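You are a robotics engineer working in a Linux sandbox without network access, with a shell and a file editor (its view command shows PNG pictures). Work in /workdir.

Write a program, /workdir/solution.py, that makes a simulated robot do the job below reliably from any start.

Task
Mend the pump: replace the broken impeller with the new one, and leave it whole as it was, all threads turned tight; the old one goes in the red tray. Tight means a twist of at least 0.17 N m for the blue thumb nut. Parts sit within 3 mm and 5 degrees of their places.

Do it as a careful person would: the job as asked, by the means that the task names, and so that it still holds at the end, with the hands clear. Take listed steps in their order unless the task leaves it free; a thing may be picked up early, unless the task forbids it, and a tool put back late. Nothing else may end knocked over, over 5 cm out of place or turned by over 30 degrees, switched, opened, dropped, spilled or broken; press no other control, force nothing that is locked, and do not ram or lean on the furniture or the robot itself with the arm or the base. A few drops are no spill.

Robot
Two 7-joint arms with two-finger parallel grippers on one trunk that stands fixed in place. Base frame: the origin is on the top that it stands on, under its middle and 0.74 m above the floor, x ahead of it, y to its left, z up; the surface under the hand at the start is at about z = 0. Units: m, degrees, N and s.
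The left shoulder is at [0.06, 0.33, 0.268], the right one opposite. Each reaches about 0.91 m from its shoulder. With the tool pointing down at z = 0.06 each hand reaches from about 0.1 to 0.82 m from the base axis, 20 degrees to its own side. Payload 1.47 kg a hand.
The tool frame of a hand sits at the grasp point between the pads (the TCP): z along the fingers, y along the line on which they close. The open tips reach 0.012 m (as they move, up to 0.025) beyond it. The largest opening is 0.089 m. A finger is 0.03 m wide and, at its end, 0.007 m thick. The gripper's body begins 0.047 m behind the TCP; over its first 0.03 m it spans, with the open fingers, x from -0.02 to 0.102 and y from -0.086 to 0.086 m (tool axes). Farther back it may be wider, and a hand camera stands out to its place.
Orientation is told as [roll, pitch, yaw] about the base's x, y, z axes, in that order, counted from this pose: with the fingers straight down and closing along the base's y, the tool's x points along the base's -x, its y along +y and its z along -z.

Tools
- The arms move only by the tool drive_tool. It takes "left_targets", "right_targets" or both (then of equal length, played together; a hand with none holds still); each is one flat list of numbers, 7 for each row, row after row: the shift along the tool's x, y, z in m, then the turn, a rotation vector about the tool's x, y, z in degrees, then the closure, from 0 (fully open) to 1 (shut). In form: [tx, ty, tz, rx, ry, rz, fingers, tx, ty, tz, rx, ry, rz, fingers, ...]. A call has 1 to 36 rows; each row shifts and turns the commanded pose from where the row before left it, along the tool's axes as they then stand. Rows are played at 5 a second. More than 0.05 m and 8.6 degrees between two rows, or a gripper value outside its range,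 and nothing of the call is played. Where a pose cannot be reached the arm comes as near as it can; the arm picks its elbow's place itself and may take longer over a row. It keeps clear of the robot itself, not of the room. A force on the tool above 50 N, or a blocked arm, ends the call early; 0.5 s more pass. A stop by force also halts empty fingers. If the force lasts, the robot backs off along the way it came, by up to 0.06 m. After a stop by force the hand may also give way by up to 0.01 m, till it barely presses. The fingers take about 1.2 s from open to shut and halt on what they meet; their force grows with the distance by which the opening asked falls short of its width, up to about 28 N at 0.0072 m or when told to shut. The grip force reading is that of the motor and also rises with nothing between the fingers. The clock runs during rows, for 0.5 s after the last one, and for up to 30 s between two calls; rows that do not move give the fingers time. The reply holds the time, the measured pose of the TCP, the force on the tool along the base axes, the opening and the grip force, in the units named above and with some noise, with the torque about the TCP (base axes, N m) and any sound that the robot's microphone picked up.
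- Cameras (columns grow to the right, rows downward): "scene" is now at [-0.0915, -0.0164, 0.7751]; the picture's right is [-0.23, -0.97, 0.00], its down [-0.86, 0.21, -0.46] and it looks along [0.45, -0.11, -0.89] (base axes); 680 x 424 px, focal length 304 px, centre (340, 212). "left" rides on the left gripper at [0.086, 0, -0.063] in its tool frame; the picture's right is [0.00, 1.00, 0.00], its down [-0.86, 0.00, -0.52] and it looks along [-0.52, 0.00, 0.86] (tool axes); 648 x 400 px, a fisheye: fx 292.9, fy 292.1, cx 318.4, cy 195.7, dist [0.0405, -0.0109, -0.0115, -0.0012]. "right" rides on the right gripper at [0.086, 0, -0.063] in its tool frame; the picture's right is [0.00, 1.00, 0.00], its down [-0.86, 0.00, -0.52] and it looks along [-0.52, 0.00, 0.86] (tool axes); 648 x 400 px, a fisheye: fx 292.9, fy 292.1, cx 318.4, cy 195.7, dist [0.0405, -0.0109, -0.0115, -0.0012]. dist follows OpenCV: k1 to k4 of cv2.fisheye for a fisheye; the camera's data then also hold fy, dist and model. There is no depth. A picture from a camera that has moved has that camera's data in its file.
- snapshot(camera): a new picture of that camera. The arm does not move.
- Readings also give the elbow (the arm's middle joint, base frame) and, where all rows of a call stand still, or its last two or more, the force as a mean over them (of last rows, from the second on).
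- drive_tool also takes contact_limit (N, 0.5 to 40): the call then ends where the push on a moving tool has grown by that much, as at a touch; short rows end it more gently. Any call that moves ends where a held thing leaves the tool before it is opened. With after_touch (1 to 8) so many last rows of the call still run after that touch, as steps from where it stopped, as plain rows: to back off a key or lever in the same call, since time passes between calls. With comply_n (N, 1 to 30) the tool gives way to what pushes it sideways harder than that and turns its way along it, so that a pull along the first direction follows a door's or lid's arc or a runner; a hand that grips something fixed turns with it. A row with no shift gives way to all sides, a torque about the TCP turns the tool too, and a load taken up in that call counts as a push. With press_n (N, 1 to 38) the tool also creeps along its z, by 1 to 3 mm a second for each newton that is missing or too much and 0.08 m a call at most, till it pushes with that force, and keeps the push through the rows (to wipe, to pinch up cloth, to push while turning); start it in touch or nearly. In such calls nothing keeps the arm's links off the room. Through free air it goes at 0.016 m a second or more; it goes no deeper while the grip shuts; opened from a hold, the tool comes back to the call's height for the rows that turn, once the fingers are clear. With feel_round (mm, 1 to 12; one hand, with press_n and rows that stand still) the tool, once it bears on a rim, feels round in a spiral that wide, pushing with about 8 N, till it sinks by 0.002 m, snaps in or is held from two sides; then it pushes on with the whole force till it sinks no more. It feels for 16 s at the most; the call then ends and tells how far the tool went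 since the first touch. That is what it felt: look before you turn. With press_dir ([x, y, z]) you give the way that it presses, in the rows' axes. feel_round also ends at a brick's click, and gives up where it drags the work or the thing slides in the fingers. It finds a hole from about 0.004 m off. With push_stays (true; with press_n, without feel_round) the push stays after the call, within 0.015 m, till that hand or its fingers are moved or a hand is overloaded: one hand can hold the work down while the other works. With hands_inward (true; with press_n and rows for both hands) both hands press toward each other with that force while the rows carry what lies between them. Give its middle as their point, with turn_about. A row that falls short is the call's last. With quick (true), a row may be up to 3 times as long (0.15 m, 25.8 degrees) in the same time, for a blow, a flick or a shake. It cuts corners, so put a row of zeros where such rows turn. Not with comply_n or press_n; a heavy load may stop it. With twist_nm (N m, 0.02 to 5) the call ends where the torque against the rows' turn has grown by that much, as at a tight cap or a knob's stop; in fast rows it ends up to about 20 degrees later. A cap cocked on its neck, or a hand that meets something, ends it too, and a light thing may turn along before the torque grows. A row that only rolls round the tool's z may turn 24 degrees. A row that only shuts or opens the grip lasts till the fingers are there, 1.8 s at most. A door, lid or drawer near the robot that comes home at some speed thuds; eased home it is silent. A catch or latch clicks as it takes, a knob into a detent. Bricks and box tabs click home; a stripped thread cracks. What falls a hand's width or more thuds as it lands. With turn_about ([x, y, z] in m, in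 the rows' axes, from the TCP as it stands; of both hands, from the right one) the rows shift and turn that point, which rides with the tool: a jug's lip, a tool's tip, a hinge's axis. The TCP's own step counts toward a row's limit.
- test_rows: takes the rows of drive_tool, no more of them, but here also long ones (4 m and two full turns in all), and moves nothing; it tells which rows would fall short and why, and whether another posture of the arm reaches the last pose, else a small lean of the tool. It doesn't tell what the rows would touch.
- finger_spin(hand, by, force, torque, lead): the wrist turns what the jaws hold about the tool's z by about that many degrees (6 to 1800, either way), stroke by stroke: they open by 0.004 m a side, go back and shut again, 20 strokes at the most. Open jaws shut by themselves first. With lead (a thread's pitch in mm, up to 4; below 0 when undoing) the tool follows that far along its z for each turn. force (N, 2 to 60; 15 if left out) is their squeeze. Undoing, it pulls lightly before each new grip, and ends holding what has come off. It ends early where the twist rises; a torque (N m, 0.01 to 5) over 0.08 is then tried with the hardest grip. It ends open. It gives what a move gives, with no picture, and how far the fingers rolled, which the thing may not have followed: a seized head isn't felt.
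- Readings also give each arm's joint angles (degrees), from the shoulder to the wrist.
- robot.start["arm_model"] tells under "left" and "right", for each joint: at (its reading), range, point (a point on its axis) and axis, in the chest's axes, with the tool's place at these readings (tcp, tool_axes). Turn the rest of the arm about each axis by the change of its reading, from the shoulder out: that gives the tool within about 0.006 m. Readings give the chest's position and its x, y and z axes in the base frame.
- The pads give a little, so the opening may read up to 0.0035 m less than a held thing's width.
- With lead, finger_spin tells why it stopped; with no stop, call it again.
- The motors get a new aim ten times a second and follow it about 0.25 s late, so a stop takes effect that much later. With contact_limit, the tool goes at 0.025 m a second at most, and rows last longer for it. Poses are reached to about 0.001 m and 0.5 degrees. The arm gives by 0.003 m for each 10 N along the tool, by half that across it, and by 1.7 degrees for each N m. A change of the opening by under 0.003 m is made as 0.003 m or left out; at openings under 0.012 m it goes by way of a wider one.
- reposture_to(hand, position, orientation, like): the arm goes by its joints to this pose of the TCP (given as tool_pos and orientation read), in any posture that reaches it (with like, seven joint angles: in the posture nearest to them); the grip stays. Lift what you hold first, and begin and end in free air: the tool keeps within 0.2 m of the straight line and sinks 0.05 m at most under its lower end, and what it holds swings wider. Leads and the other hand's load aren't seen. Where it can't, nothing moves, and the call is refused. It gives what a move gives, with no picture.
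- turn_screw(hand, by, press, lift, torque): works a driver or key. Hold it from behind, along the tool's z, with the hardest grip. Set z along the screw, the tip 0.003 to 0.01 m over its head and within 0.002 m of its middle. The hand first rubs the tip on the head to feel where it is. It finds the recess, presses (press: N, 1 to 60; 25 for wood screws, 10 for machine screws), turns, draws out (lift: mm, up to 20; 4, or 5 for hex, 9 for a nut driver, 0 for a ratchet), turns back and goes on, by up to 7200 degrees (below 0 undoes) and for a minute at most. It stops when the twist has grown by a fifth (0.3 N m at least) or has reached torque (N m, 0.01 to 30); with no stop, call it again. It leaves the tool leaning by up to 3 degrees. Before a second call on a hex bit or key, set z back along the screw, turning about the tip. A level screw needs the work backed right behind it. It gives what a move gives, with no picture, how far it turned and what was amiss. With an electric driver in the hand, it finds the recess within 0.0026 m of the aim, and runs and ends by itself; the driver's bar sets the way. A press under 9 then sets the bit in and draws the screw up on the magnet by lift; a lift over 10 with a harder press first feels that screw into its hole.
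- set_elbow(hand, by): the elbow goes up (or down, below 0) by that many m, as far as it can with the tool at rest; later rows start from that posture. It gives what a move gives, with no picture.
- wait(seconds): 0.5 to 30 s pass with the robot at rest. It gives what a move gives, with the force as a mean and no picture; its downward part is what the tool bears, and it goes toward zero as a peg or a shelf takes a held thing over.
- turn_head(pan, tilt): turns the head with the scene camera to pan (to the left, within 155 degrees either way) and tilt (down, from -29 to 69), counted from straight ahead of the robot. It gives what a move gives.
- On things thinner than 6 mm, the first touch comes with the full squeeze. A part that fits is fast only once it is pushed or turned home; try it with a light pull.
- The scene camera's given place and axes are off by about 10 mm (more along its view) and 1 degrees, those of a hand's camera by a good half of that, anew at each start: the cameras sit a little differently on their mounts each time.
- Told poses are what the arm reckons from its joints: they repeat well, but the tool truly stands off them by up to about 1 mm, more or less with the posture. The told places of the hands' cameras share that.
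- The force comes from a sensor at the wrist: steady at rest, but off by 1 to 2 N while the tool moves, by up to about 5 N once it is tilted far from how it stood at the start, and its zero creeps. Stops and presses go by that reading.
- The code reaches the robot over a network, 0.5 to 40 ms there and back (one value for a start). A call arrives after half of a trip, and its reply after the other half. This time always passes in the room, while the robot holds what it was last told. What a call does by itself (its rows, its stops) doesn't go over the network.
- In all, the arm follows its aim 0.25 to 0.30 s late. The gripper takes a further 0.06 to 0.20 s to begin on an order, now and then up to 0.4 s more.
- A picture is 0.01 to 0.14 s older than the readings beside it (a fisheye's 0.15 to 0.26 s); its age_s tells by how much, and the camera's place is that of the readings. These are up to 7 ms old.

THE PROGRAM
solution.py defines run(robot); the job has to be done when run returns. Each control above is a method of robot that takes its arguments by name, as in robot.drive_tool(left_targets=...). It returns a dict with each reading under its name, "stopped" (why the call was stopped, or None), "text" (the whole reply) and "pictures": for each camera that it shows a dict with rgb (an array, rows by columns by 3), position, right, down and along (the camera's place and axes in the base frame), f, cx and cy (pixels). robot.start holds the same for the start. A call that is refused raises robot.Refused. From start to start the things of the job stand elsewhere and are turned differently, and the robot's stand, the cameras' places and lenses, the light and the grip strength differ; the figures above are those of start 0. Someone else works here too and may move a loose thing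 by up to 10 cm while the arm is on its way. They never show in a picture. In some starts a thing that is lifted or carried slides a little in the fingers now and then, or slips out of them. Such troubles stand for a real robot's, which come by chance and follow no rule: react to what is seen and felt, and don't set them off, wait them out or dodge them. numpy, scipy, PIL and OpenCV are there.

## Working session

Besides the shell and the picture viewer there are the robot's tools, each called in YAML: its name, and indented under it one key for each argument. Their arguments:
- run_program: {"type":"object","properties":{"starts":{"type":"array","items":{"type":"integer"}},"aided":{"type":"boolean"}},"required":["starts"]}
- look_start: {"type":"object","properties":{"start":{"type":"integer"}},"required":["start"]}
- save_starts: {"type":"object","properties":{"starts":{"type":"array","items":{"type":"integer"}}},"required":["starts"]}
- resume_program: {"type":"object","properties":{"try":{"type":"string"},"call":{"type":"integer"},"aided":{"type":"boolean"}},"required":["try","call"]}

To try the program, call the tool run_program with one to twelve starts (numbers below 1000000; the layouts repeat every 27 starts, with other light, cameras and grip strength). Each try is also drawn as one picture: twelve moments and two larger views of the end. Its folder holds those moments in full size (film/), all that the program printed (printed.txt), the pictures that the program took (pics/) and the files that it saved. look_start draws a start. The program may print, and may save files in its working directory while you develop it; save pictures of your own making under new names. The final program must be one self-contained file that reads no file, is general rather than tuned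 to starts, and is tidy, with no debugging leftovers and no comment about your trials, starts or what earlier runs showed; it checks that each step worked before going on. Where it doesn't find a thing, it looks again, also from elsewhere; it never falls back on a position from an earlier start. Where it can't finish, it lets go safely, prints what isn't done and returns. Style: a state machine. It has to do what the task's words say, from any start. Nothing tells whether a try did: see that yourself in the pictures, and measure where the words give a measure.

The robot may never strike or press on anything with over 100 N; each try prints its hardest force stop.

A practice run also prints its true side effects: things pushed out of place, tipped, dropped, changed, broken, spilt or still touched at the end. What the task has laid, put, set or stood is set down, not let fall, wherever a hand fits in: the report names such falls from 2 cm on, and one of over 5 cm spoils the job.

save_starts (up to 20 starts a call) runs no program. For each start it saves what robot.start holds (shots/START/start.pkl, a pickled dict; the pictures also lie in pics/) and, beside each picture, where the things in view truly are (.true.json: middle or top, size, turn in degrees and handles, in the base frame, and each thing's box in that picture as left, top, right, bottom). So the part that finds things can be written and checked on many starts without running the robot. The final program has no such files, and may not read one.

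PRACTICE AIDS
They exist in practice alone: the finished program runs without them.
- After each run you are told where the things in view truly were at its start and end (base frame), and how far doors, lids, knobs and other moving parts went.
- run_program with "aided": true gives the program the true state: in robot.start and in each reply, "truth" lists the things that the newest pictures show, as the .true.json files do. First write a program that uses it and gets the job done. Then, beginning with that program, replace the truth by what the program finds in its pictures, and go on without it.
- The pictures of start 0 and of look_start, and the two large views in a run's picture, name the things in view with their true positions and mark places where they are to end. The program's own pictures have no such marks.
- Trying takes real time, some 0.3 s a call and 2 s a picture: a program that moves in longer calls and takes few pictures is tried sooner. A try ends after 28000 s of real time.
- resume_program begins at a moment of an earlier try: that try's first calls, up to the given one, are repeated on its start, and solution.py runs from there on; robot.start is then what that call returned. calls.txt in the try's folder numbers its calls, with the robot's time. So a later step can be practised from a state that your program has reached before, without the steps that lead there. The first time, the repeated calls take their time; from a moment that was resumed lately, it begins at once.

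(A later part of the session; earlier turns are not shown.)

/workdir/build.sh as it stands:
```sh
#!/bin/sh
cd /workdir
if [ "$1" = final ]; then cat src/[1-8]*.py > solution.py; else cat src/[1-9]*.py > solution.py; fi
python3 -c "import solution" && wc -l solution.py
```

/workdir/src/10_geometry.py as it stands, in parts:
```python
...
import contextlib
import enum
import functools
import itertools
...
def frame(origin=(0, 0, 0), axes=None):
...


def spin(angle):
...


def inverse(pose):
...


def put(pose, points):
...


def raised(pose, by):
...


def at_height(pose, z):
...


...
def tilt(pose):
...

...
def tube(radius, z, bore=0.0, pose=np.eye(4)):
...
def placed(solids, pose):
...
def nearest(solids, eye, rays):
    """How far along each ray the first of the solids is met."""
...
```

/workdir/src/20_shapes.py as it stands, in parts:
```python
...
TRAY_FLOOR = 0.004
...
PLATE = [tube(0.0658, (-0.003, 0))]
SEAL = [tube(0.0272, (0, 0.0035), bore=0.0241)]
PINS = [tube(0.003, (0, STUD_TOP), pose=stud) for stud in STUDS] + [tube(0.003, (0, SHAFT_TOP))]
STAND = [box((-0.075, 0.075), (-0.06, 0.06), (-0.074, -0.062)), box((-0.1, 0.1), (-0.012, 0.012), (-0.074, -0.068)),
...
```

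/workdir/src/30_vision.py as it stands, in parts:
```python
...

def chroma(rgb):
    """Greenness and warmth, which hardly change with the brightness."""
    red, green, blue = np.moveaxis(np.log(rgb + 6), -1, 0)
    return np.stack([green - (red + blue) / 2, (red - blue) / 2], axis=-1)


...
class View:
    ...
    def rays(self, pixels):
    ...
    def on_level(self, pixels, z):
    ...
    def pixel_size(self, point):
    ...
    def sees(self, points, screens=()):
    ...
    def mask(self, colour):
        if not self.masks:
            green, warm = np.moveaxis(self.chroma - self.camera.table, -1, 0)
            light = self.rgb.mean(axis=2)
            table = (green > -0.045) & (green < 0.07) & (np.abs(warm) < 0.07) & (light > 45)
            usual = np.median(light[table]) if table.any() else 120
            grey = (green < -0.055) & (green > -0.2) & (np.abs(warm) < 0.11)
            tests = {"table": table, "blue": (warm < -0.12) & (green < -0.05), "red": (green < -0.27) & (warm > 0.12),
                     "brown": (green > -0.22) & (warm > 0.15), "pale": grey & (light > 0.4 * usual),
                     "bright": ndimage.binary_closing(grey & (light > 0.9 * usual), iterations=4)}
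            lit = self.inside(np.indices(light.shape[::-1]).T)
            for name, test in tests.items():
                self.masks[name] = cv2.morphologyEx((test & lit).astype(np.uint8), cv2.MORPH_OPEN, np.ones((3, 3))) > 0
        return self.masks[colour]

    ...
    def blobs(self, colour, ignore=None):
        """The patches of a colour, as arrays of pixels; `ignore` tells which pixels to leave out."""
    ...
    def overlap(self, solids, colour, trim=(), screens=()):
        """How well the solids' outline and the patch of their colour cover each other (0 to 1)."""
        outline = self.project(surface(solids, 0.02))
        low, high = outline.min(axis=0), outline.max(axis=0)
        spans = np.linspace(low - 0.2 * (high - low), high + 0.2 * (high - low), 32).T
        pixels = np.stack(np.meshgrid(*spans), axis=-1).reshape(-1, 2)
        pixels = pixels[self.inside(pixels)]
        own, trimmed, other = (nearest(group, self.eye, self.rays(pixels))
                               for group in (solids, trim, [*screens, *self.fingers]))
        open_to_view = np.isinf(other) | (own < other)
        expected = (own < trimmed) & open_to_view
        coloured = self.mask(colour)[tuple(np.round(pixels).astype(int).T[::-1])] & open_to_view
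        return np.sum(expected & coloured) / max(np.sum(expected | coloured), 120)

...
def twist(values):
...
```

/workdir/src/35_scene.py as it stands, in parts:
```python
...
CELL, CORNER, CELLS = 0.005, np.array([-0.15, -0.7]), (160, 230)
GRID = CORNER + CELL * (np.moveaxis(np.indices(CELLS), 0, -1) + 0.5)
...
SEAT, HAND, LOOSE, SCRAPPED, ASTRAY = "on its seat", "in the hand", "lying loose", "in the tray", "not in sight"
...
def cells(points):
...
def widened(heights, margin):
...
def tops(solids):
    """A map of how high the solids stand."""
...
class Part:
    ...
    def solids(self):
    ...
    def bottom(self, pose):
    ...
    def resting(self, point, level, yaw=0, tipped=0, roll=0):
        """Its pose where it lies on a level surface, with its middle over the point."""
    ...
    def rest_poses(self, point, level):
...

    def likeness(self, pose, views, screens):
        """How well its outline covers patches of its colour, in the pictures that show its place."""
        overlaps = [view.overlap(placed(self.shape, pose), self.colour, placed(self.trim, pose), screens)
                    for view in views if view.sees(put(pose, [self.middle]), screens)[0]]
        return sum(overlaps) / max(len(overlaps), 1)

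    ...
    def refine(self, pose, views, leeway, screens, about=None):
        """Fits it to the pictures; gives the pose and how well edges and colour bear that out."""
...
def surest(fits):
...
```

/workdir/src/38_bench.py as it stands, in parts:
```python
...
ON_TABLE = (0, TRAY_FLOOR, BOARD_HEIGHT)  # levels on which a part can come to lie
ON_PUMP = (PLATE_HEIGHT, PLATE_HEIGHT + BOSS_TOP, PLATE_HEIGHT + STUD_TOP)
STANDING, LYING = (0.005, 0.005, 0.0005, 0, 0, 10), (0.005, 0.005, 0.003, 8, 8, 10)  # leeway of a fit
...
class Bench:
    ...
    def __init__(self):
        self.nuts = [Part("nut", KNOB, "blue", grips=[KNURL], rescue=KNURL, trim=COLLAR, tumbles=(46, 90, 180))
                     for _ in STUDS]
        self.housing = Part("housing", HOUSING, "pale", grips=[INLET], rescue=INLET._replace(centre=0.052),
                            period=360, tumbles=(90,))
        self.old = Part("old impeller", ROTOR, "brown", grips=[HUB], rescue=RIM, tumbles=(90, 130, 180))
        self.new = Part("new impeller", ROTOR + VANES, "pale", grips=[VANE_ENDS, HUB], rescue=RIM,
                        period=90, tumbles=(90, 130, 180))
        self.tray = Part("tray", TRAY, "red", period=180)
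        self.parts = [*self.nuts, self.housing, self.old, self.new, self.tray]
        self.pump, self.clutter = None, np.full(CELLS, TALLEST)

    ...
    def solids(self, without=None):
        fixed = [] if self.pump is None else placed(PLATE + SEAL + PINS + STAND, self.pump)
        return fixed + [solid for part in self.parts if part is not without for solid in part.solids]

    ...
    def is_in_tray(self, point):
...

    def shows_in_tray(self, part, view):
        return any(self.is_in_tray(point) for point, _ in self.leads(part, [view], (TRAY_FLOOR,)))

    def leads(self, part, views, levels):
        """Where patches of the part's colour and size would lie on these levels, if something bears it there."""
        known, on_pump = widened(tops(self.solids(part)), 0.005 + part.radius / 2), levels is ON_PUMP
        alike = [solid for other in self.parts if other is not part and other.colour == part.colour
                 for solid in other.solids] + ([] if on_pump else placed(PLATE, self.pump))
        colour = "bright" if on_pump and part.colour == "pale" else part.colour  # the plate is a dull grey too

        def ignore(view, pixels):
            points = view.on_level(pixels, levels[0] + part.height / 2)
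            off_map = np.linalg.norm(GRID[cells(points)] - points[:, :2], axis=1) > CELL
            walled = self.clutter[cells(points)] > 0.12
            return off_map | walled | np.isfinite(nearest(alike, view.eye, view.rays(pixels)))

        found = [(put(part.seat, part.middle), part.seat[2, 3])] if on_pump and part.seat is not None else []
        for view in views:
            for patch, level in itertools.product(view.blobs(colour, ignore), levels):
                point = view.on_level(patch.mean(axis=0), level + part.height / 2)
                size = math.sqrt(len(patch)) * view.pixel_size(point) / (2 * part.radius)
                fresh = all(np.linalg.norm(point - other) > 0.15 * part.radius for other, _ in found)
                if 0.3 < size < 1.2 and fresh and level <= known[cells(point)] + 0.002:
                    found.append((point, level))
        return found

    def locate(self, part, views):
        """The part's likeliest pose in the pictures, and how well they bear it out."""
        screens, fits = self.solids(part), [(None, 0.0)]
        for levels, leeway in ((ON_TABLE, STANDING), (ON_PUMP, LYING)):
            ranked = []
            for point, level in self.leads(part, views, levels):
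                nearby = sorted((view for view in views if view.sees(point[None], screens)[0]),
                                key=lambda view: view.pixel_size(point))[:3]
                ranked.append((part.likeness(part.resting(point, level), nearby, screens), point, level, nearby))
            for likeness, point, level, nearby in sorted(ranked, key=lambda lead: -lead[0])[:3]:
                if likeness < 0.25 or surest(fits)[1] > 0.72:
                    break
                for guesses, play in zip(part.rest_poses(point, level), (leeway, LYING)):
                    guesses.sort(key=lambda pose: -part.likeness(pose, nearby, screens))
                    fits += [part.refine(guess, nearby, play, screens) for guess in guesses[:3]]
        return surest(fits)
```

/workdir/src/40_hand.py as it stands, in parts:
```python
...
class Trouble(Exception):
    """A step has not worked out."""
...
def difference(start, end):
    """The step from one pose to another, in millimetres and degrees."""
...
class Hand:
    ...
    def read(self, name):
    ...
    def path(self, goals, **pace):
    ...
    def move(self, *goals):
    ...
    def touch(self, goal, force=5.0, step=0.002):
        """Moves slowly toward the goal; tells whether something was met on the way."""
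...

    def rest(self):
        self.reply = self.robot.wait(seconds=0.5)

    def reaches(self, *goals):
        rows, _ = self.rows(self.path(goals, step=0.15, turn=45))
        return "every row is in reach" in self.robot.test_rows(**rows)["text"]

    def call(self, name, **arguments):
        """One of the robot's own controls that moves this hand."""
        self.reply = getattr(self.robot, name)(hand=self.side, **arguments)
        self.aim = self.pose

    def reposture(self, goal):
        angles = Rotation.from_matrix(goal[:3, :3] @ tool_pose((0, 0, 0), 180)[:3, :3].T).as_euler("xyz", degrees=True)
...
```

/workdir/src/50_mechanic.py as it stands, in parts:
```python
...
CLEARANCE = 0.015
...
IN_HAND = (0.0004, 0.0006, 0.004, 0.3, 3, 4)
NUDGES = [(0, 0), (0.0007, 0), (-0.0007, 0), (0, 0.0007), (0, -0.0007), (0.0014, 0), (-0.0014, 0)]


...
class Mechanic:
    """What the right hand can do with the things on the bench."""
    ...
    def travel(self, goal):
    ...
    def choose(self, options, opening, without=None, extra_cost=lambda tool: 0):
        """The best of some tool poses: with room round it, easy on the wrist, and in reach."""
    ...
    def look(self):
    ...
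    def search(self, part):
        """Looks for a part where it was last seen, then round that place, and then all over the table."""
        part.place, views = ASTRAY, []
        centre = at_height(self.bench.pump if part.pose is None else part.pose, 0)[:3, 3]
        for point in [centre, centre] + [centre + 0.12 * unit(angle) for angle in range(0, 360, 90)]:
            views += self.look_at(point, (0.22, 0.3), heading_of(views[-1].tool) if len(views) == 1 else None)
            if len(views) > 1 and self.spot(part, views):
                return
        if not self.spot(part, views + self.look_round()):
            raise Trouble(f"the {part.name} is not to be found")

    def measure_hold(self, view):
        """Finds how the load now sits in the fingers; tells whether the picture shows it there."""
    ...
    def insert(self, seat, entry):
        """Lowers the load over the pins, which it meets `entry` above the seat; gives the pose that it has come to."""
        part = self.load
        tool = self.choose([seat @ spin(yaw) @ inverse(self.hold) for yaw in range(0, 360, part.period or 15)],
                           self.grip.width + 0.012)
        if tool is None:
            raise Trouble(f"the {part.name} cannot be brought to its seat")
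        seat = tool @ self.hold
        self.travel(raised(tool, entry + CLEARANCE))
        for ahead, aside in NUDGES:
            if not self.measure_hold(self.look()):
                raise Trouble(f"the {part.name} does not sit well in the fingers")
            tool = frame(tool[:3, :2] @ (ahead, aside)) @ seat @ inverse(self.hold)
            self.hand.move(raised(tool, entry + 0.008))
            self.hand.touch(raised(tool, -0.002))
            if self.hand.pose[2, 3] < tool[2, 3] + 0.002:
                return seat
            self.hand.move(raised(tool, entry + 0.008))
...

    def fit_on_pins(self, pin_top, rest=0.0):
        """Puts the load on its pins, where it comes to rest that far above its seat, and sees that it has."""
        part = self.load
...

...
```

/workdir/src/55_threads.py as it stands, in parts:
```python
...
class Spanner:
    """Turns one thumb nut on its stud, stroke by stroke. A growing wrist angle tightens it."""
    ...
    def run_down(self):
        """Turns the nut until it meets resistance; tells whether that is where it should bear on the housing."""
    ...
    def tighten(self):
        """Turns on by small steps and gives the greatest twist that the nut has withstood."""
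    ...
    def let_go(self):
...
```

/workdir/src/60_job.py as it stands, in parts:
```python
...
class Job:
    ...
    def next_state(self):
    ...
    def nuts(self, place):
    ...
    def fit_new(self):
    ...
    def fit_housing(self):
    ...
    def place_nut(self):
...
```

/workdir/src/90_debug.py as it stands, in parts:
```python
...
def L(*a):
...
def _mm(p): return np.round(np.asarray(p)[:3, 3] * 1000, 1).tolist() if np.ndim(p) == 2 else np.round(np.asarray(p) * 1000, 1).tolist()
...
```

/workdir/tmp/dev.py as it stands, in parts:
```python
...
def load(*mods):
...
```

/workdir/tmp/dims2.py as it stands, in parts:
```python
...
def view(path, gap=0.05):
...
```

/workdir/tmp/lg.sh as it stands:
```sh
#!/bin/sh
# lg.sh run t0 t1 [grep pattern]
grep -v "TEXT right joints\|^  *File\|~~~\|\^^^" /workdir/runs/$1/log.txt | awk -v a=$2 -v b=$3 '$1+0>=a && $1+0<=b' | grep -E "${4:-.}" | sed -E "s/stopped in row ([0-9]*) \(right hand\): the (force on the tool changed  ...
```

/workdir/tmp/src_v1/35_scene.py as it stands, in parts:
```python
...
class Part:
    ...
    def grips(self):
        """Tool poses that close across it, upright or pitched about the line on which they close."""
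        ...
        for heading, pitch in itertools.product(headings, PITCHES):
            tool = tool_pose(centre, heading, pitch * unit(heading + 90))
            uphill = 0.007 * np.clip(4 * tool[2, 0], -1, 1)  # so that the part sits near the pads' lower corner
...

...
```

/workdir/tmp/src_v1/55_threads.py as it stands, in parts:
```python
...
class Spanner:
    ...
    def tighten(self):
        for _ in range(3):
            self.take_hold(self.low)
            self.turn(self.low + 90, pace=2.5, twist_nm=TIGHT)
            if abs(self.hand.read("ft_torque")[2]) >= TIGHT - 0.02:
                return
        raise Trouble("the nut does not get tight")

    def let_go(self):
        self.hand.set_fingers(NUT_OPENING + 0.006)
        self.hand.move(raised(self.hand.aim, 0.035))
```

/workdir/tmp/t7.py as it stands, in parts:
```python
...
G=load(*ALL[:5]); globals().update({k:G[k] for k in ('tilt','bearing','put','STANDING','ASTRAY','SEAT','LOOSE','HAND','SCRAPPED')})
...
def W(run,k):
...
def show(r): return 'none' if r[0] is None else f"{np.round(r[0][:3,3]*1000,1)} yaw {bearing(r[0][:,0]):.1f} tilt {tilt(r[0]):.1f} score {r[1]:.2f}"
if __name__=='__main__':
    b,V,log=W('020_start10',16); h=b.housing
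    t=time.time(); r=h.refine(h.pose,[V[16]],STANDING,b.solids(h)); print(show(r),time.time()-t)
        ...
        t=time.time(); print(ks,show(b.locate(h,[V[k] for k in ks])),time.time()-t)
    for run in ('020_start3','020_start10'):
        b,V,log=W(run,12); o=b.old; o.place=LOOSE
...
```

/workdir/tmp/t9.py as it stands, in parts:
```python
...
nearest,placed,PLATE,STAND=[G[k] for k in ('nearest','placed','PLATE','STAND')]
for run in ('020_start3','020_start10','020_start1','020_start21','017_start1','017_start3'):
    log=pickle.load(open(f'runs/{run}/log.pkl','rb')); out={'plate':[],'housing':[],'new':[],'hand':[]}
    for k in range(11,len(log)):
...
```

View /workdir/tmp/a.png

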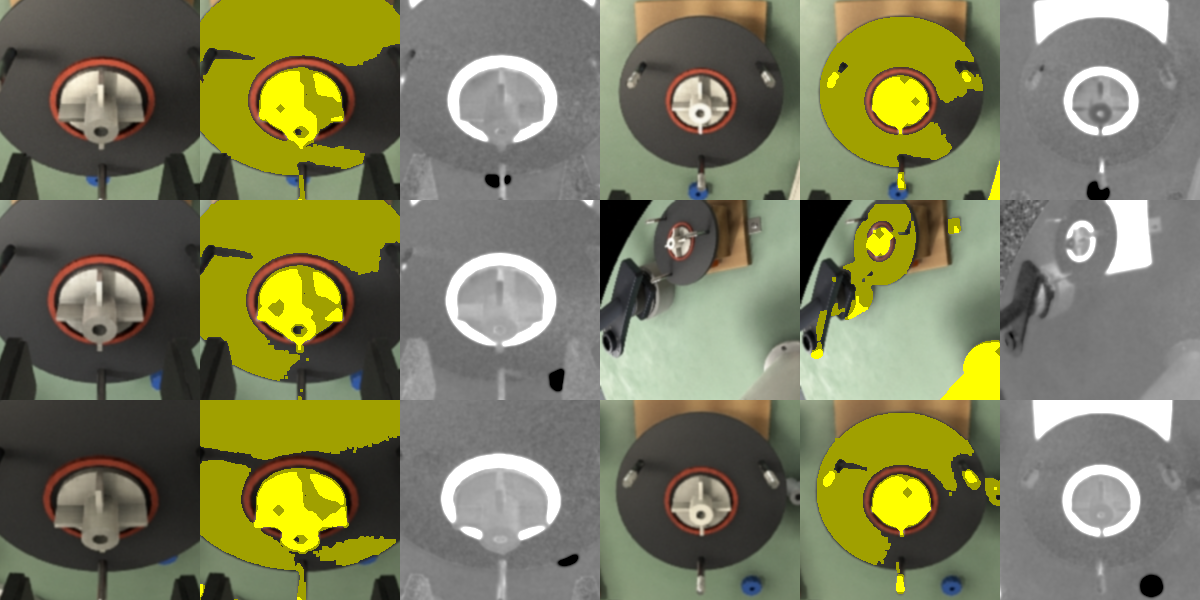

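```bash
cd /workdir && cat > tmp/ed.py <<'E'
def sub(p, *pairs):
    p='/workdir/src/'+p; s=open(p).read()
    for a,b in pairs:
        assert s.count(a)==1,(p,a,s.count(a))
        s=s.replace(a,b)
    open(p,'w').write(s)
def cut(p, a, b, new):
    p='/workdir/src/'+p; s=open(p).read(); i=s.index(a); j=s.index(b,i) if b else len(s)
    open(p,'w').write(s[:i]+new+s[j:])
E
python3 - <<'E'
import sys; sys.path.insert(0,'/workdir/tmp')
from ed import *
sub('30_vision.py',
('''        coloured = self.mask(colour)[tuple(np.round(pixels).astype(int).T[::-1])] & open_to_view
''','''        where = tuple(np.round(pixels).astype(int).T[::-1])
        coloured = np.where(np.isinf(other), self.mask(colour)[where], self.mask(STRICTLY.get(colour, colour))[where])
        coloured &= open_to_view
'''),
('''def chroma(rgb):''','''STRICTLY = {"pale": "bright"}  # what is asked of a colour in front of the pump, whose plate is a dull grey


def chroma(rgb):'''),
('grey & (light > 0.9 * usual), iterations=4)','grey & (light > 0.88 * usual), iterations=5)'))
sub('35_scene.py',
('''for view in views if view.sees(put(pose, [self.middle]), screens)[0]]''','''for view in views if self.shows_in(view, pose, screens)]'''),
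('''    def likeness(self''','''    def shows_in(self, view, pose, screens):
        return view.sees(put(pose, self.points[::len(self.points) // 30]), screens).mean() > 0.45

    def likeness(self'''))
sub('38_bench.py',
('''        colour = "bright" if on_pump and part.colour == "pale" else part.colour  # the plate is a dull grey too
''','''        colour = STRICTLY.get(part.colour, part.colour) if on_pump else part.colour
'''),
('''                nearby = sorted((view for view in views if view.sees(point[None], screens)[0]),
                                key=lambda view: view.pixel_size(point))[:3]
                ranked.append((part.likeness(part.resting(point, level), nearby, screens), point, level, nearby))
''','''                pose = part.resting(point, level)
                nearby = sorted((view for view in views if part.shows_in(view, pose, screens)),
                                key=lambda view: view.pixel_size(point))[:3]
                ranked.append((part.likeness(pose, nearby, screens), point, level, nearby))
'''),
('''                    fits += [part.refine(guess, nearby, play, screens) for guess in guesses[:3]]
''','''                    for pose, score in (part.refine(guess, nearby, play, screens) for guess in guesses[:3]):
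                        sunk = max(level - part.bottom(pose) - 0.002, 0)
                        fits.append((pose, score - 0.07 * (tilt(pose) > 12) - 30 * sunk))
'''))
E
cat > tmp/t8.py <<'E'
import sys; sys.path.insert(0,'tmp')
from t7 import *
for run,t in (('021_start1',416.8),('021_start3',422.4),('021_start10',444.7)):
    log=pickle.load(open(f'runs/{run}/log.pkl','rb')); k=int(np.argmin([abs(e['t']-t) for e in log]))
    b,V,log=W(run,k); n=b.new; sc=b.solids(n)
    print(run,show(n.refine(n.pose,[V[k]],STANDING,sc)))
    for dz in (0.003,0.006): print('   believed lower by',dz,show(n.refine(G['raised'](n.pose,-dz),[V[k]],STANDING,sc)))
    n.place=ASTRAY; t0=time.time(); print('  locate',show(b.locate(n,[V[k+1],V[k+2]])),round(time.time()-t0))
    for j,e in enumerate(log[:k]):
        if e['load'] in('new impeller','housing'):
            b,V,_=W(run,j); p=[p for p in b.parts if p.name==e['load']][0]; pose=e['tool']@e['hold']
            print('  hold',p.name,round(p.refine(pose,[V[j]],(0.0004,0.0006,0.004,0.3,3,4),b.solids(),G['tool_pose'](put(pose,(0,0,p.grips[0].centre)),G['heading_of'](e['tool'])))[1],2),end='')
    print()
for run in ('020_start3','020_start1','017_start3'):
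    log=pickle.load(open(f'runs/{run}/log.pkl','rb'))
    for j,e in enumerate(log):
        if e['load']:
            b,V,_=W(run,j); p=[p for p in b.parts if p.name==e['load']][0]; pose=e['tool']@e['hold']
            print(run,'hold',p.name,round(p.refine(pose,[V[j]],(0.0004,0.0006,0.004,0.3,3,4),b.solids(),G['tool_pose'](put(pose,(0,0,p.grips[0].centre)),G['heading_of'](e['tool'])))[1],2))
b,V,log=W('021_start21',11); b.new.place=ASTRAY; print(show(b.locate(b.new,[V[k] for k in range(11)])))
E
python3 tmp/t8.py; grep -h -- "-> FIT_NEW" runs/021_start{3,10}/log.txt
```

```text
021_start1 [259.5  50.2  74.6] yaw 90.1 tilt 0.0 score 0.80
   believed lower by 0.003 [259.5  49.7  71.4] yaw 90.2 tilt 0.0 score 0.00
   believed lower by 0.006 [259.5  49.9  68.2] yaw 90.2 tilt 0.0 score 0.00
  locate [258.2 125.7   3.9] yaw 35.3 tilt 0.0 score 0.47 11
  hold housing 0.77  hold new impeller 0.53
021_start3 [148.7 -64.5  74.1] yaw 134.6 tilt 0.0 score 0.00
   believed lower by 0.003 [148.4 -64.3  71.1] yaw 134.5 tilt 0.0 score 0.00
   believed lower by 0.006 [147.9 -63.7  67.9] yaw 135.0 tilt 0.0 score 0.00
  locate [ 47.9 277.   27.9] yaw -4.9 tilt 130.1 score 0.58 19
  hold housing 0.75  hold new impeller 0.5
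021_start10 [210.2 -50.2  74.5] yaw 91.2 tilt 0.0 score 0.85
   believed lower by 0.003 [210.2 -50.1  71.1] yaw 91.2 tilt 0.0 score 0.00
   believed lower by 0.006 [210.3 -49.6  68. ] yaw 92.0 tilt 0.0 score 0.00
  locate [ 107.4 -320.5   22. ] yaw 70.5 tilt 125.4 score 0.55 9
  hold housing 0.72  hold new impeller 0.76  hold new impeller 0.7  hold new impeller 0.69  hold new impeller 0.7  hold new impeller 0.69  hold new impeller 0.69  hold new impeller 0.68
020_start3 hold old impeller 0.82
020_start3 hold new impeller 0.49
020_start3 hold housing 0.64
020_start3 hold nut 0.86
020_start3 hold nut 0.88
020_start3 hold nut 0.84
020_start3 hold nut 0.87
020_start3 hold nut 0.85
020_start1 hold old impeller 0.84
020_start1 hold new impeller 0.67
017_start3 hold old impeller 0.85
017_start3 hold new impeller 0.45
[116.3 -72.5   0.8] yaw 64.1 tilt 0.0 score 0.79
 393.7 next_state -> FIT_NEW call 205
 386.3 next_state -> FIT_NEW call 205
```

```bash
cd /workdir && python3 - <<'E'
import sys; sys.path.insert(0,'/workdir/tmp')
from ed import *
sub('30_vision.py',
('''        where = tuple(np.round(pixels).astype(int).T[::-1])
        coloured = np.where(np.isinf(other), self.mask(colour)[where], self.mask(STRICTLY.get(colour, colour))[where])
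        coloured &= open_to_view
''','''        coloured = self.mask(colour)[tuple(np.round(pixels).astype(int).T[::-1])] & open_to_view
'''),
('''STRICTLY = {"pale": "bright"}  # what is asked of a colour in front of the pump, whose plate is a dull grey


''',''))
sub('20_shapes.py',('SEAL = [tube(0.0272, (0, 0.0035), bore=0.0241)]\n',''))
sub('10_geometry.py',('import enum\n','import copy\nimport enum\n'))
sub('38_bench.py',('PLATE + SEAL + PINS','PLATE + PINS'))
cut('38_bench.py','    def shows_in_tray',None,'''    def shows_in_tray(self, part, view):
        return any(self.is_in_tray(point) for point, _ in self.leads(part, part.colour, [view], (TRAY_FLOOR,)))

    def leads(self, part, colour, views, levels):
        """Where patches of the colour and of the part's size would lie on these levels, if something bears it there."""
        known, on_pump = widened(tops(self.solids(part)), 0.005 + part.radius / 2), levels is ON_PUMP
        alike = [solid for other in self.parts if other is not part and other.colour == part.colour
                 for solid in other.solids] + ([] if on_pump else placed(PLATE, self.pump))

        def ignore(view, pixels):
            points = view.on_level(pixels, levels[0] + part.height / 2)
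            off_map = np.linalg.norm(GRID[cells(points)] - points[:, :2], axis=1) > CELL
            walled = self.clutter[cells(points)] > 0.12
            return off_map | walled | np.isfinite(nearest(alike, view.eye, view.rays(pixels)))

        found = [(put(part.seat, part.middle), part.seat[2, 3])] if on_pump and part.seat is not None else []
        for view in views:
            for patch, level in itertools.product(view.blobs(colour, ignore), levels):
                point = view.on_level(patch.mean(axis=0), level + part.height / 2)
                size = math.sqrt(len(patch)) * view.pixel_size(point) / (2 * part.radius)
                fresh = all(np.linalg.norm(point - other) > 0.15 * part.radius for other, _ in found)
                if 0.3 < size < 1.2 and fresh and level <= known[cells(point)] + 0.002:
                    found.append((point, level))
        return found

    def locate(self, part, views):
        """The part's likeliest pose in the pictures, and how well they bear it out."""
        screens, fits, on_plate = self.solids(part), [(None, 0.0)], copy.copy(part)
        on_plate.colour = part.colour.replace("pale", "bright")  # the plate is a dull grey itself
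        for model, levels, leeway in ((part, ON_TABLE, STANDING), (on_plate, ON_PUMP, LYING)):
            ranked = []
            for point, level in self.leads(part, model.colour, views, levels):
                pose = part.resting(point, level)
                nearby = sorted((view for view in views if part.shows_in(view, pose, screens)),
                                key=lambda view: view.pixel_size(point))[:3]
                ranked.append((model.likeness(pose, nearby, screens), point, level, nearby))
            for likeness, point, level, nearby in sorted(ranked, key=lambda lead: -lead[0])[:3]:
                if likeness < 0.25 or surest(fits)[1] > 0.72:
                    break
                for guesses, play in zip(part.rest_poses(point, level), (leeway, LYING)):
                    guesses.sort(key=lambda pose: -model.likeness(pose, nearby, screens))
                    for pose, score in (model.refine(guess, nearby, play, screens) for guess in guesses[:3]):
                        sunk = max(level - part.bottom(pose) - 0.002, 0)
                        fits.append((pose, score - 0.07 * (tilt(pose) > 12) - 30 * sunk))
        return surest(fits)
''')
E
python3 tmp/t8.py
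```

```text
021_start1 [259.5  50.1  74.5] yaw 90.1 tilt 0.0 score 0.91
   believed lower by 0.003 [259.5  48.9  73.1] yaw 90.0 tilt 0.0 score 0.90
   believed lower by 0.006 [259.5  50.1  68.3] yaw 90.3 tilt 0.0 score 0.00
  locate [259.3  50.1  75. ] yaw -0.0 tilt 0.3 score 0.92 16
  hold housing 0.78  hold new impeller 0.84
021_start3 [148.5 -64.4  74.3] yaw 134.6 tilt 0.0 score 0.92
   believed lower by 0.003 [148.4 -64.3  70.9] yaw 134.5 tilt 0.0 score 0.73
   believed lower by 0.006 [147.9 -63.7  67.9] yaw 135.1 tilt 0.0 score 0.00
  locate [147.9 -64.2  73. ] yaw 44.3 tilt 0.2 score 0.90 16
  hold housing 0.75  hold new impeller 0.83
021_start10 [210.2 -50.1  74.6] yaw 91.2 tilt 0.0 score 0.90
   believed lower by 0.003 [210.2 -51.   73.6] yaw 91.2 tilt 0.0 score 0.88
   believed lower by 0.006 [210.3 -49.6  68.1] yaw 91.9 tilt 0.0 score 0.00
  locate [210.  -50.5  74.6] yaw 1.1 tilt 0.4 score 0.91 14
  hold housing 0.73  hold new impeller 0.83  hold new impeller 0.83  hold new impeller 0.83  hold new impeller 0.84  hold new impeller 0.83  hold new impeller 0.84  hold new impeller 0.83
020_start3 hold old impeller 0.82
020_start3 hold new impeller 0.82
020_start3 hold housing 0.72
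020_start3 hold nut 0.86
020_start3 hold nut 0.88
020_start3 hold nut 0.84
020_start3 hold nut 0.87
020_start3 hold nut 0.85
020_start1 hold old impeller 0.84
020_start1 hold new impeller 0.85
017_start3 hold old impeller 0.85
017_start3 hold new impeller 0.79
[116.3 -72.5   0.8] yaw 64.1 tilt 0.0 score 0.79
```

```bash
cd /workdir && python3 - <<'E'
import sys; sys.path.insert(0,'/workdir/tmp')
from ed import *
sub('38_bench.py',('''                for guesses, play in zip(part.rest_poses(point, level), (leeway, LYING)):''','''                for guesses, play, tries in zip(part.rest_poses(point, level), (leeway, LYING), (6, 3)):'''),('guesses[:3]','guesses[:tries]'))
E
echo "021_start3 021_start10" > resume.txt
cat > src/95_exp.py <<'E'
def _insert(self, seat, entry):
    part, hand = self.load, self.hand
    tool = self.choose([seat @ spin(yaw) @ inverse(self.hold) for yaw in range(0, 360, part.period or 15)], self.grip.width + 0.012)
    seat = tool @ self.hold
    self.travel(raised(tool, entry + CLEARANCE))
    offs = [(0.002, 0), (0, 0.002), (-0.0015, -0.0015), (0, 0)]
    for k, off in enumerate(offs):
        self.measure_hold(self.look())
        tool = frame((*off, 0)) @ seat @ inverse(self.hold)
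        L('EXP', part.name, off, 'target', _mm(tool))
        hand.move(raised(tool, entry + 0.008))
        hand.touch(raised(tool, -0.002), force=4)
        if hand.pose[2, 3] > tool[2, 3] + 0.002:
            rows, _ = hand.rows([hand.aim] * 3)
            hand.reply = self.robot.drive_tool(**rows, press_n=10, feel_round=4, press_dir=(-hand.aim[2, :3]).round(4).tolist())
            L('EXP height', round(1000 * (hand.pose[2, 3] - tool[2, 3]), 1), 'stopped', hand.reply['stopped'])
            hand.aim = hand.pose
            hand.rest(); L('EXP rest', _mm(hand.pose), hand.read('force'))
            if hand.pose[2, 3] > tool[2, 3] + 0.002: hand.touch(at_height(hand.aim, tool[2, 3] - 0.002))
        if k < len(offs) - 1:
            hand.touch(at_height(hand.aim, tool[2, 3] + entry + 0.008), force=15, step=0.005)
            L('EXP lifted aim', _mm(hand.aim))
    return seat
Mechanic.insert = _insert
def _experiment(job, state):
    job.fit_new(); job.next_state(); job.fit_housing(); job.next_state(); job.place_nut(); job.next_state(); job.run_down()
    sp = Spanner(job.mechanic, job.bench.nuts[0]); sp.tighten(); sp.let_go()
E
./build.sh
```

```text
1592 solution.py
```

resume_program:
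  try: "021_start10"
  call: 205
  aided: true

```text
start 10: the program ran to its end; ended at 483 s after 68 calls; force stops 0; side effects: none; picture: runs/022_start10/film.png
truly, at the start (base frame, m): new impeller middle [0.143, -0.219, 0.012], turned 12.0 degrees; pump housing middle [0.21, -0.047, 0.103], turned -90.0 degrees; blue thumb nut middle [0.21, -0.103, 0.113], turned -90.0 degrees; blue thumb nut middle [0.253, -0.02, 0.113], turned -90.0 degrees; blue thumb nut middle [0.167, -0.02, 0.113], turned -90.0 degrees; broken impeller middle [0.21, -0.05, 0.086], turned -90.0 degrees; red tray inside top [0.023, -0.156, 0.004], turned -87.0 degrees; pump leaflet middle [0.506, -0.205, 0.133], turned -101.0 degrees
truly, at the end (base frame, m): new impeller middle [0.21, -0.05, 0.086], turned 90.0 degrees; pump housing middle [0.335, -0.066, 0.029], turned -177.0 degrees; blue thumb nut middle [0.269, -0.188, 0.008], turned -72.0 degrees; blue thumb nut middle [0.325, 0.047, 0.008], turned -91.0 degrees; blue thumb nut middle [0.191, 0.098, 0.008], turned -58.0 degrees; broken impeller middle [0.024, -0.156, 0.016], turned -67.0 degrees; red tray inside top [0.023, -0.156, 0.004], turned -87.0 degrees; pump leaflet middle [0.506, -0.205, 0.133], turned -101.0 degrees; red tray middle [0.023, -0.156, 0.013], turned -87.0 degrees
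resumed FIT_NEW 0.2
EXC at 482.6 uble: stopped in row 4 (right hand): the held thing left the tool; the commanded pose is now the measured one

end 482.6
```

```bash
cd /workdir && grep -v "^  *File\|~~~\|\^^^" runs/022_start10/log.txt | awk '$1+0>=402' | cut -c1-420 | sed -E "s/, /,/g; s/ +/ /g" | head -60
```

```text
 403.7 #226 drive 1 [142.4,-218.3,33.4] [-0.1,-16.1,-168.1] F [-0.2,0.3,-0.3] Tz 0.02 gap 0.0422 J [-77,-60,69] 
 403.7 take new impeller [9.8,0.0,31.7]
 403.7 choose [209.8,-50.6,107.2] w-28 lean[-16.1,0.2]
 407.5 #228 drive 16 [211.9,-50.2,142.6] [-0.1,-16.0,-90.6] F [-0.3,0.3,-0.7] Tz 0.03 gap 0.0422 J [-74,-50,20] 
 408.5 look 3 [211.7,-50.3,142.8] w-28 lean[-16.0,0.3]
 408.5 measure_hold new impeller 0.83 [9.9,-0.1,31.4] tilt0.4 yaw0.0 err[-0.4,-0.5,0.3] tt0 ty90
 408.5 EXP new impeller (0.002,0) target [211.9,-50.5,107.0]
 409.7 #231 drive 1 [213.6,-50.5,135.3] [0.2,-16.6,-90.2] F [-0.1,0.0,-0.7] Tz 0.02 gap 0.0422 J [-75,-51,19] 
 411.4 #232 drive 15 {'contact_limit': 4} [213.6,-50.0,127.3] [0.2,-16.6,-90.2] F [-0.1,0.1,0.0] Tz 0.01 gap 0.0422 J [-77,-52,19] stopped in row 6 (right hand): the force on the tool changed by as much as was asked; the commanded pose now lies on the row's line,as far along as t 
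 416.4 #233 drive 3 {'press_n': 10,'feel_round': 4,'press_dir': [0.2825,0.0002,0.9593]} [210.3,-50.4,107.4] [-0.3,-16.4,-90.2] F [-0.2,0.3,0.4] Tz 0.03 gap 0.0422 J [-80,-53,20] stopped in row 3 (right hand): it sank and bears again,or is held from two sides; the commanded pose is now the measured one 
 416.4 EXP height 0.4 stopped stopped in row 3 (right hand): it sank and bears again,or is held from two sides; the commanded pose is now the measured one
 417.4 EXP rest [210.4,-50.2,107.4] [-0.1,0.4,-0.3]
 419.1 #235 drive 6 {'contact_limit': 15} [209.9,-51.0,134.6] [-0.3,-16.4,-90.3] F [-0.4,0.3,-0.9] Tz 0.01 gap 0.0422 J [-75,-50,18] 
 419.1 EXP lifted aim [210.3,-50.4,134.9]
 420.1 look 4 [209.9,-51.0,134.4] w-28 lean[-16.4,0.4]
 420.1 measure_hold new impeller 0.84 [9.9,-0.0,31.3] tilt0.2 yaw-0.1 err[-0.3,-0.4,0.1] tt0 ty90
 420.1 EXP new impeller (0,0.002) target [210.0,-48.5,106.8]
 421.4 #238 drive 1 [210.0,-48.0,134.2] [-0.3,-16.4,-90.2] F [-0.1,0.3,-0.9] Tz -0.01 gap 0.0422 J [-76,-50,19] 
 423.1 #239 drive 16 {'contact_limit': 4} [210.3,-48.2,127.2] [-0.2,-16.4,-90.3] F [0.3,0.1,-0.4] Tz -0.01 gap 0.0422 J [-77,-51,19] stopped in row 6 (right hand): the force on the tool changed by as much as was asked; the commanded pose now lies on the row's line,as far along as t 
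 428.1 #240 drive 3 {'press_n': 10,'feel_round': 4,'press_dir': [0.2862,0.0051,0.9582]} [209.6,-50.7,107.2] [-0.1,-16.4,-90.2] F [0.3,-0.5,0.4] Tz 0.01 gap 0.0422 J [-80,-52,19] stopped in row 3 (right hand): it sank and bears again,or is held from two sides; the commanded pose is now the measured one 
 428.1 EXP height 0.4 stopped stopped in row 3 (right hand): it sank and bears again,or is held from two sides; the commanded pose is now the measured one
 429.1 EXP rest [209.8,-50.5,107.2] [0.0,0.1,-0.2]
 430.9 #242 drive 6 {'contact_limit': 15} [209.1,-50.6,134.9] [-0.1,-16.3,-90.2] F [0.0,0.2,-1.2] Tz 0.0 gap 0.0422 J [-75,-49,18] 
 430.9 EXP lifted aim [209.6,-50.7,134.8]
 431.9 look 5 [209.0,-50.6,134.8] w-28 lean[-16.3,0.2]
 431.9 measure_hold new impeller 0.84 [9.8,-0.0,31.3] tilt0.4 yaw-0.0 err[-0.1,0.0,0.5] tt0 ty90
 431.9 EXP new impeller (-0.0015,-0.0015) target [208.5,-51.9,106.8]
 433.0 #245 drive 1 [208.8,-51.5,134.4] [-0.1,-16.3,-90.2] F [0.1,0.4,-0.9] Tz -0.01 gap 0.0422 J [-75,-49,18] 
 435.4 #246 drive 16 {'contact_limit': 4} [209.3,-50.9,121.4] [0.0,-16.2,-90.3] F [0.3,0.1,-0.9] Tz 0.02 gap 0.0422 J [-77,-51,19] stopped in row 9 (right hand): the force on the tool changed by as much as was asked; the commanded pose now lies on the row's line,as far along as t 
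 454.1 #247 drive 3 {'press_n': 10,'feel_round': 4,'press_dir': [0.2848,0.0067,0.9586]} [210.2,-51.8,106.0] [-0.6,-14.3,-89.9] F [-1.0,17.0,4.0] Tz 0.01 gap 0.0422 J [-79,-51,16] 
 454.1 TEXT the right tool went since the first touch: [0.0008,-0.0013,-0.0014]
 454.1 EXP height -0.8 stopped None
 455.1 EXP rest [210.2,-51.8,106.0] [-0.9,16.9,4.0]
 456.2 #249 drive 6 {'contact_limit': 15} [210.1,-52.3,107.6] [-0.7,-14.1,-89.8] F [0.0,0.5,-0.5] Tz 0.0 gap 0.0422 J [-78,-50,16] stopped in row 3 (right hand): the force on the tool changed by as much as was asked; the commanded pose now lies on the row's line,as far along as t 
 456.2 EXP lifted aim [210.2,-51.8,107.6]
 457.2 look 6 [210.3,-52.2,107.7] w-29 lean[-14.1,0.7]
 457.2 measure_hold new impeller 0.82 [9.8,0.1,30.1] tilt0.7 yaw-0.2 err[0.0,-0.2,0.6] tt0 ty90
 457.2 EXP new impeller (0,0) target [210.1,-51.6,105.6]
 458.4 #252 drive 1 [209.9,-52.2,134.1] [-0.8,-14.6,-89.7] F [-0.5,0.3,-0.3] Tz 0.01 gap 0.0422 J [-74,-47,15] 
 462.1 #253 drive 15 {'contact_limit': 4} [210.3,-51.8,106.1] [-0.4,-14.7,-89.9] F [-0.4,-0.1,-0.3] Tz 0.02 gap 0.0422 J [-79,-50,16] stopped in row 15 (right hand): the force on the tool changed by as much as was asked; the commanded pose now lies on the row's line,as far along as 
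 463.2 #254 drive 1 [210.3,-51.8,106.0] [-0.4,-14.7,-89.9] F [-0.4,0.0,-0.6] Tz 0.02 gap 0.0541 J [-79,-50,16] 
 464.1 #255 drive 1 [209.8,-51.3,141.7] [-0.4,-14.5,-89.9] F [-0.7,0.2,-0.3] Tz 0.02 gap 0.0541 J [-73,-47,15] 
 464.1 release lying loose
 465.1 look 7 [210.0,-51.7,141.3] w-28 lean[-14.7,0.4]
 465.1 recognise new impeller n1 0.89 [210.2,-49.8,74.7] yaw90.1 tilt0.0 err[0.2,0.2,0.2] tt0 ty90
 465.1 next_state -> FIT_HOUSING call 257
 465.1 choose [351.2,-49.9,60.5] w-0 lean[0.0,-0.0]
 466.6 #259 drive 1 [210.0,-51.7,141.2] [-0.4,-14.7,-89.9] F [-0.2,0.0,-0.6] Tz 0.01 gap 0.05 J [-73,-47,15] 
 466.6 choose [351.2,-49.9,110.5] w-61 lean[0.0,-0.0]
 468.9 #261 drive 8 [351.2,-49.9,110.6] [-0.2,0.1,-75.1] F [-0.4,0.2,-0.4] Tz 0.0 gap 0.05 J [-82,-66,-14] 
 469.9 look 8 [351.1,-49.9,110.5] w-61 lean[0.0,0.2]
 469.9 recognise housing n1 0.77 [351.4,-50.1,0.3] yaw-165.6 tilt0.0 err[0.3,-0.3,0.5] tt0 ty-166
 472.9 #264 drive 10 [351.7,-50.0,110.7] [0.0,0.0,-135.6] F [-0.2,0.2,-0.6] Tz 0.0 gap 0.05 J [-84,-60,43] 
 473.9 look 9 [351.6,-49.8,110.7] w-1 lean[0.0,-0.0]
 473.9 recognise housing n2 0.78 [351.4,-50.0,0.4] yaw-165.6 tilt0.0 err[0.3,-0.3,0.6] tt0 ty-166
 475.3 #267 drive 1 [351.6,-49.9,110.7] [0.0,0.0,-135.5] F [-0.1,0.3,-0.6] Tz 0.0 gap 0.05 J [-84,-60,43] 
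 477.8 #268 drive 10 {'contact_limit': 5.0} [351.2,-49.9,61.1] [0.0,0.0,-135.5] F [-0.4,0.5,-0.5] Tz 0.01 gap 0.05 J [-93,-67,46] 
 478.8 look 10 [351.3,-50.0,61.1] w-1 lean[0.0,-0.0]
 478.8 recognise housing n1 0.74 [351.2,-50.1,0.4] yaw-165.6 tilt0.0 err[0.1,-0.4,0.6] tt0 ty-166
 481.3 #271 drive 1 [351.3,-50.0,61.1] [0.0,0.0,-135.5] F [-0.3,0.8,-0.2] Tz 0.02 gap 0.0323 J [-93,-67,46] 
```

```bash
cd /workdir && tmp/lg.sh 022_start10 481 490 '#|take|choose'; for r in 021_start1 021_start3 021_start10 020_start1 020_start3; do echo $r; grep -B1 -A4 "take housing" runs/$r/log.txt | grep "#" | sed -E "s/, /,/g; s/ +/ /g" | cut -c1-175; done
```

```text
 481.3 #271 d1 [351.3,-50.0,61.1] [0.0,0.0,-135.5] F [-0.3,0.8,-0.2] Tz 0.02 gap 0.0323 J [-93,-67,46] 
 481.3 take housing [0.0,0.0,60.7]
 481.3 choose [209.8,-50.0,134.7] w-58 lean[0.0,-0.0]
 482.6 #273 d14 [326.7,-49.7,150.3] [0.1,0.4,-122.6] F [-0.2,0.1,-0.6] Tz 0.0 gap 0.0255 J [-75,-56,32] STOP4 held thing left the tool; the 
021_start1
 347.7 #180 drive 1 [258.8,49.8,134.7] [0.0,0.0,-105.1] F [0.6,0.0,-0.2] Tz -0.01 gap 0.0325 J [19,0,-13] 
 350.3 #181 drive 10 {'contact_limit': 12} [258.7,49.7,180.2] [0.0,0.0,-105.1] F [0.2,0.3,-1.2] Tz 0.0 gap 0.0325 J [19,2,-14] 
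 353.6 #183 drive 11 [429.1,37.9,80.5] [0.2,0.3,-120.0] F [0.1,0.4,-1.0] Tz -0.01 gap 0.0325 J [11,-6,-11] 
021_start3
 356.9 #180 drive 1 [148.9,-64.1,134.5] [0.1,0.0,-120.6] F [0.2,0.1,0.6] Tz 0.01 gap 0.0325 J [-18,-12,22] 
 359.5 #181 drive 10 {'contact_limit': 12} [148.3,-64.1,180.2] [0.1,0.0,-120.6] F [-0.1,0.4,-1.1] Tz -0.01 gap 0.0325 J [-17,-12,22] 
 363.6 #183 drive 14 [285.8,151.4,79.3] [0.0,0.2,-105.4] F [0.0,0.2,-0.5] Tz -0.01 gap 0.0325 J [-24,14,-20] 
021_start10
 351.3 #180 drive 1 [210.7,-49.7,134.6] [0.0,0.2,-75.3] F [-3.0,0.6,0.0] Tz -0.02 gap 0.0323 J [-13,-7,-38] 
 353.9 #181 drive 10 {'contact_limit': 12} [211.3,-49.4,180.0] [0.2,0.2,-75.4] F [0.0,0.4,-0.8] Tz 0.01 gap 0.0323 J [-12,-6,-38] 
 357.8 #183 drive 14 [351.7,-50.1,80.8] [0.0,0.4,-150.5] F [0.1,0.3,-1.3] Tz 0.03 gap 0.0323 J [-11,0,14] 
020_start1
 353.1 #191 drive 10 {'contact_limit': 12} [259.4,50.2,180.5] [0.2,0.1,-120.0] F [0.3,0.1,-1.4] Tz -0.01 gap 0.0325 J7 1.2 
 356.5 #193 drive 13 [432.9,48.8,74.5] [0.2,0.4,-134.9] F [0.1,0.1,-0.8] Tz 0.0 gap 0.0325 J7 4.4 
 439.7 #264 drive 14 [367.7,47.9,192.3] [-0.1,0.1,-99.2] F [0.5,-0.2,-1.0] Tz -0.01 gap 0.0252 J7 -28.4 stopped in row 8 (right hand): the held thing left the tool; the comman
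020_start3
 366.2 #194 drive 10 {'contact_limit': 12} [148.6,-63.5,180.3] [0.3,0.0,-120.3] F [0.2,0.2,-1.0] Tz -0.01 gap 0.0325 J7 22.1 
 370.0 #196 drive 16 [282.8,157.2,74.9] [0.2,0.0,-120.3] F [-0.3,-0.3,-0.6] Tz -0.01 gap 0.0325 J7 -3.3 
 455.1 #267 drive 16 [148.2,-63.9,191.6] [0.2,0.0,-60.3] F [0.3,0.7,-0.9] Tz 0.0 gap 0.0325 J7 -33.1 
```

```bash
cd /workdir && python3 - <<'E'
import sys; sys.path.insert(0,'/workdir/tmp')
from ed import *
sub('40_hand.py',('''    def rest(self):
        self.reply = self.robot.wait(seconds=0.5)
''','''    def rest(self):
        """Lets the arm come to rest. Rows only add up steps, so the readings correct the idea of where they have led."""
        self.reply = self.robot.wait(seconds=0.5)
        self.aim = self.aim @ twist(0.5 * difference(self.aim, self.pose) * (0.001, 0.001, 0.001, 1, 1, 1))

    def feel_round(self):
        """Presses down and feels round for the hole."""
        rows, _ = self.rows([self.aim] * 3)
        self.reply = self.robot.drive_tool(**rows, press_n=10, feel_round=4, press_dir=(-self.aim[2, :3]).tolist())
        self.aim = self.pose
        if "left the tool" in (self.reply["stopped"] or ""):
            raise Trouble(self.reply["stopped"])
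'''))
cut('50_mechanic.py','        for ahead, aside in NUDGES:','    def fit_on_pins','''        for _ in range(3):
            if not self.measure_hold(self.look()):
                raise Trouble(f"the {part.name} does not sit well in the fingers")
            tool = seat @ inverse(self.hold)
            home = tool[2, 3]
            hand.move(raised(tool, entry + 0.008))
            hand.touch(raised(tool, -0.002), force=4)
            if hand.pose[2, 3] > home + entry - 0.003:
                hand.feel_round()
            if home + 0.0015 < hand.pose[2, 3] < home + entry - 0.002:
                hand.touch(at_height(hand.pose, home - 0.002), force=12)
            if hand.pose[2, 3] < home + 0.002:
                return seat
            hand.move(at_height(hand.pose, home + entry + 0.008))
        raise Trouble(f"the {part.name} does not go onto its seat")

''')
sub('50_mechanic.py',('''gives the pose that it has come to."""
        part = self.load
''','''gives the pose that it has come to."""
        part, hand = self.load, self.hand
'''),('NUDGES = [(0, 0), (0.0007, 0), (-0.0007, 0), (0, 0.0007), (0, -0.0007), (0.0014, 0), (-0.0014, 0)]\n',''))
E
cat > src/95_exp.py <<'E'
_ins = Mechanic.insert
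def _insert(self, seat, entry):
    for off in [(0.002, 0), (-0.0005, 0.0012), (-0.0008, -0.0008)] if self.load.name != 'new impeller' and not _S.get(self.load.name) else []:
        L('EXP', self.load.name, off)
        _ins(self, frame((*off, 0)) @ seat, entry)
        self.hand.touch(raised(self.hand.pose, entry + 0.008), force=15, step=0.005)
    _S[self.load.name] = 1
    return _ins(self, seat, entry)
Mechanic.insert = _insert
E
./build.sh
```

```text
1588 solution.py
```

resume_program:
  try: "021_start10"
  call: 205
  aided: true

```text
start 10: the program ran to its end; ended at 1345 s after 719 calls; force stops 2, the hardest at 54 N; side effects: none; picture: runs/023_start10/film.png
truly, at the start (base frame, m): new impeller middle [0.143, -0.219, 0.012], turned 12.0 degrees; pump housing middle [0.21, -0.047, 0.103], turned -90.0 degrees; blue thumb nut middle [0.21, -0.103, 0.113], turned -90.0 degrees; blue thumb nut middle [0.253, -0.02, 0.113], turned -90.0 degrees; blue thumb nut middle [0.167, -0.02, 0.113], turned -90.0 degrees; broken impeller middle [0.21, -0.05, 0.086], turned -90.0 degrees; red tray inside top [0.023, -0.156, 0.004], turned -87.0 degrees; pump leaflet middle [0.506, -0.205, 0.133], turned -101.0 degrees
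truly, at the end (base frame, m): new impeller middle [0.21, -0.05, 0.086], turned 90.0 degrees; pump housing middle [0.21, -0.048, 0.103], turned -90.0 degrees; blue thumb nut middle [0.21, -0.103, 0.113], turned -104.0 degrees; blue thumb nut middle [0.253, -0.02, 0.113], turned -134.0 degrees; blue thumb nut middle [0.167, -0.02, 0.113], turned -30.0 degrees; broken impeller middle [0.024, -0.156, 0.016], turned -67.0 degrees; red tray inside top [0.023, -0.156, 0.004], turned -87.0 degrees; pump leaflet middle [0.506, -0.205, 0.133], turned -101.0 degrees
resumed FIT_NEW 0.19
While putting a nut on its stud: stopped in row 2 (right hand): the force on the tool passed its limit at 54 N (the readings are from after the stop); the commanded pose is now the measured one
While recovering: stopped in row 2 (right hand): the force on the tool passed its limit at 50 N (the readings are from after the stop); the commanded pose is now the measured one
While recovering: stopped in row 3 (right hand): the held thing left the tool; the commanded pose is now the measured one
While standing a fallen part up: the nut does not come off
While putting a nut on its stud: stopped in row 3 (right hand): the held thing left the tool; the commanded pose is now the measured one
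While standing a fallen part up: the nut does not come off
While tightening a nut: the nut is not tight yet
While tightening a nut: the nut is not tight yet
While tightening a nut: the nut is not tight yet
While tightening a nut: the nut is not tight yet
While tightening a nut: the nut is not tight yet
Not done: 3 nuts are not tightened.
end 1344.9
```

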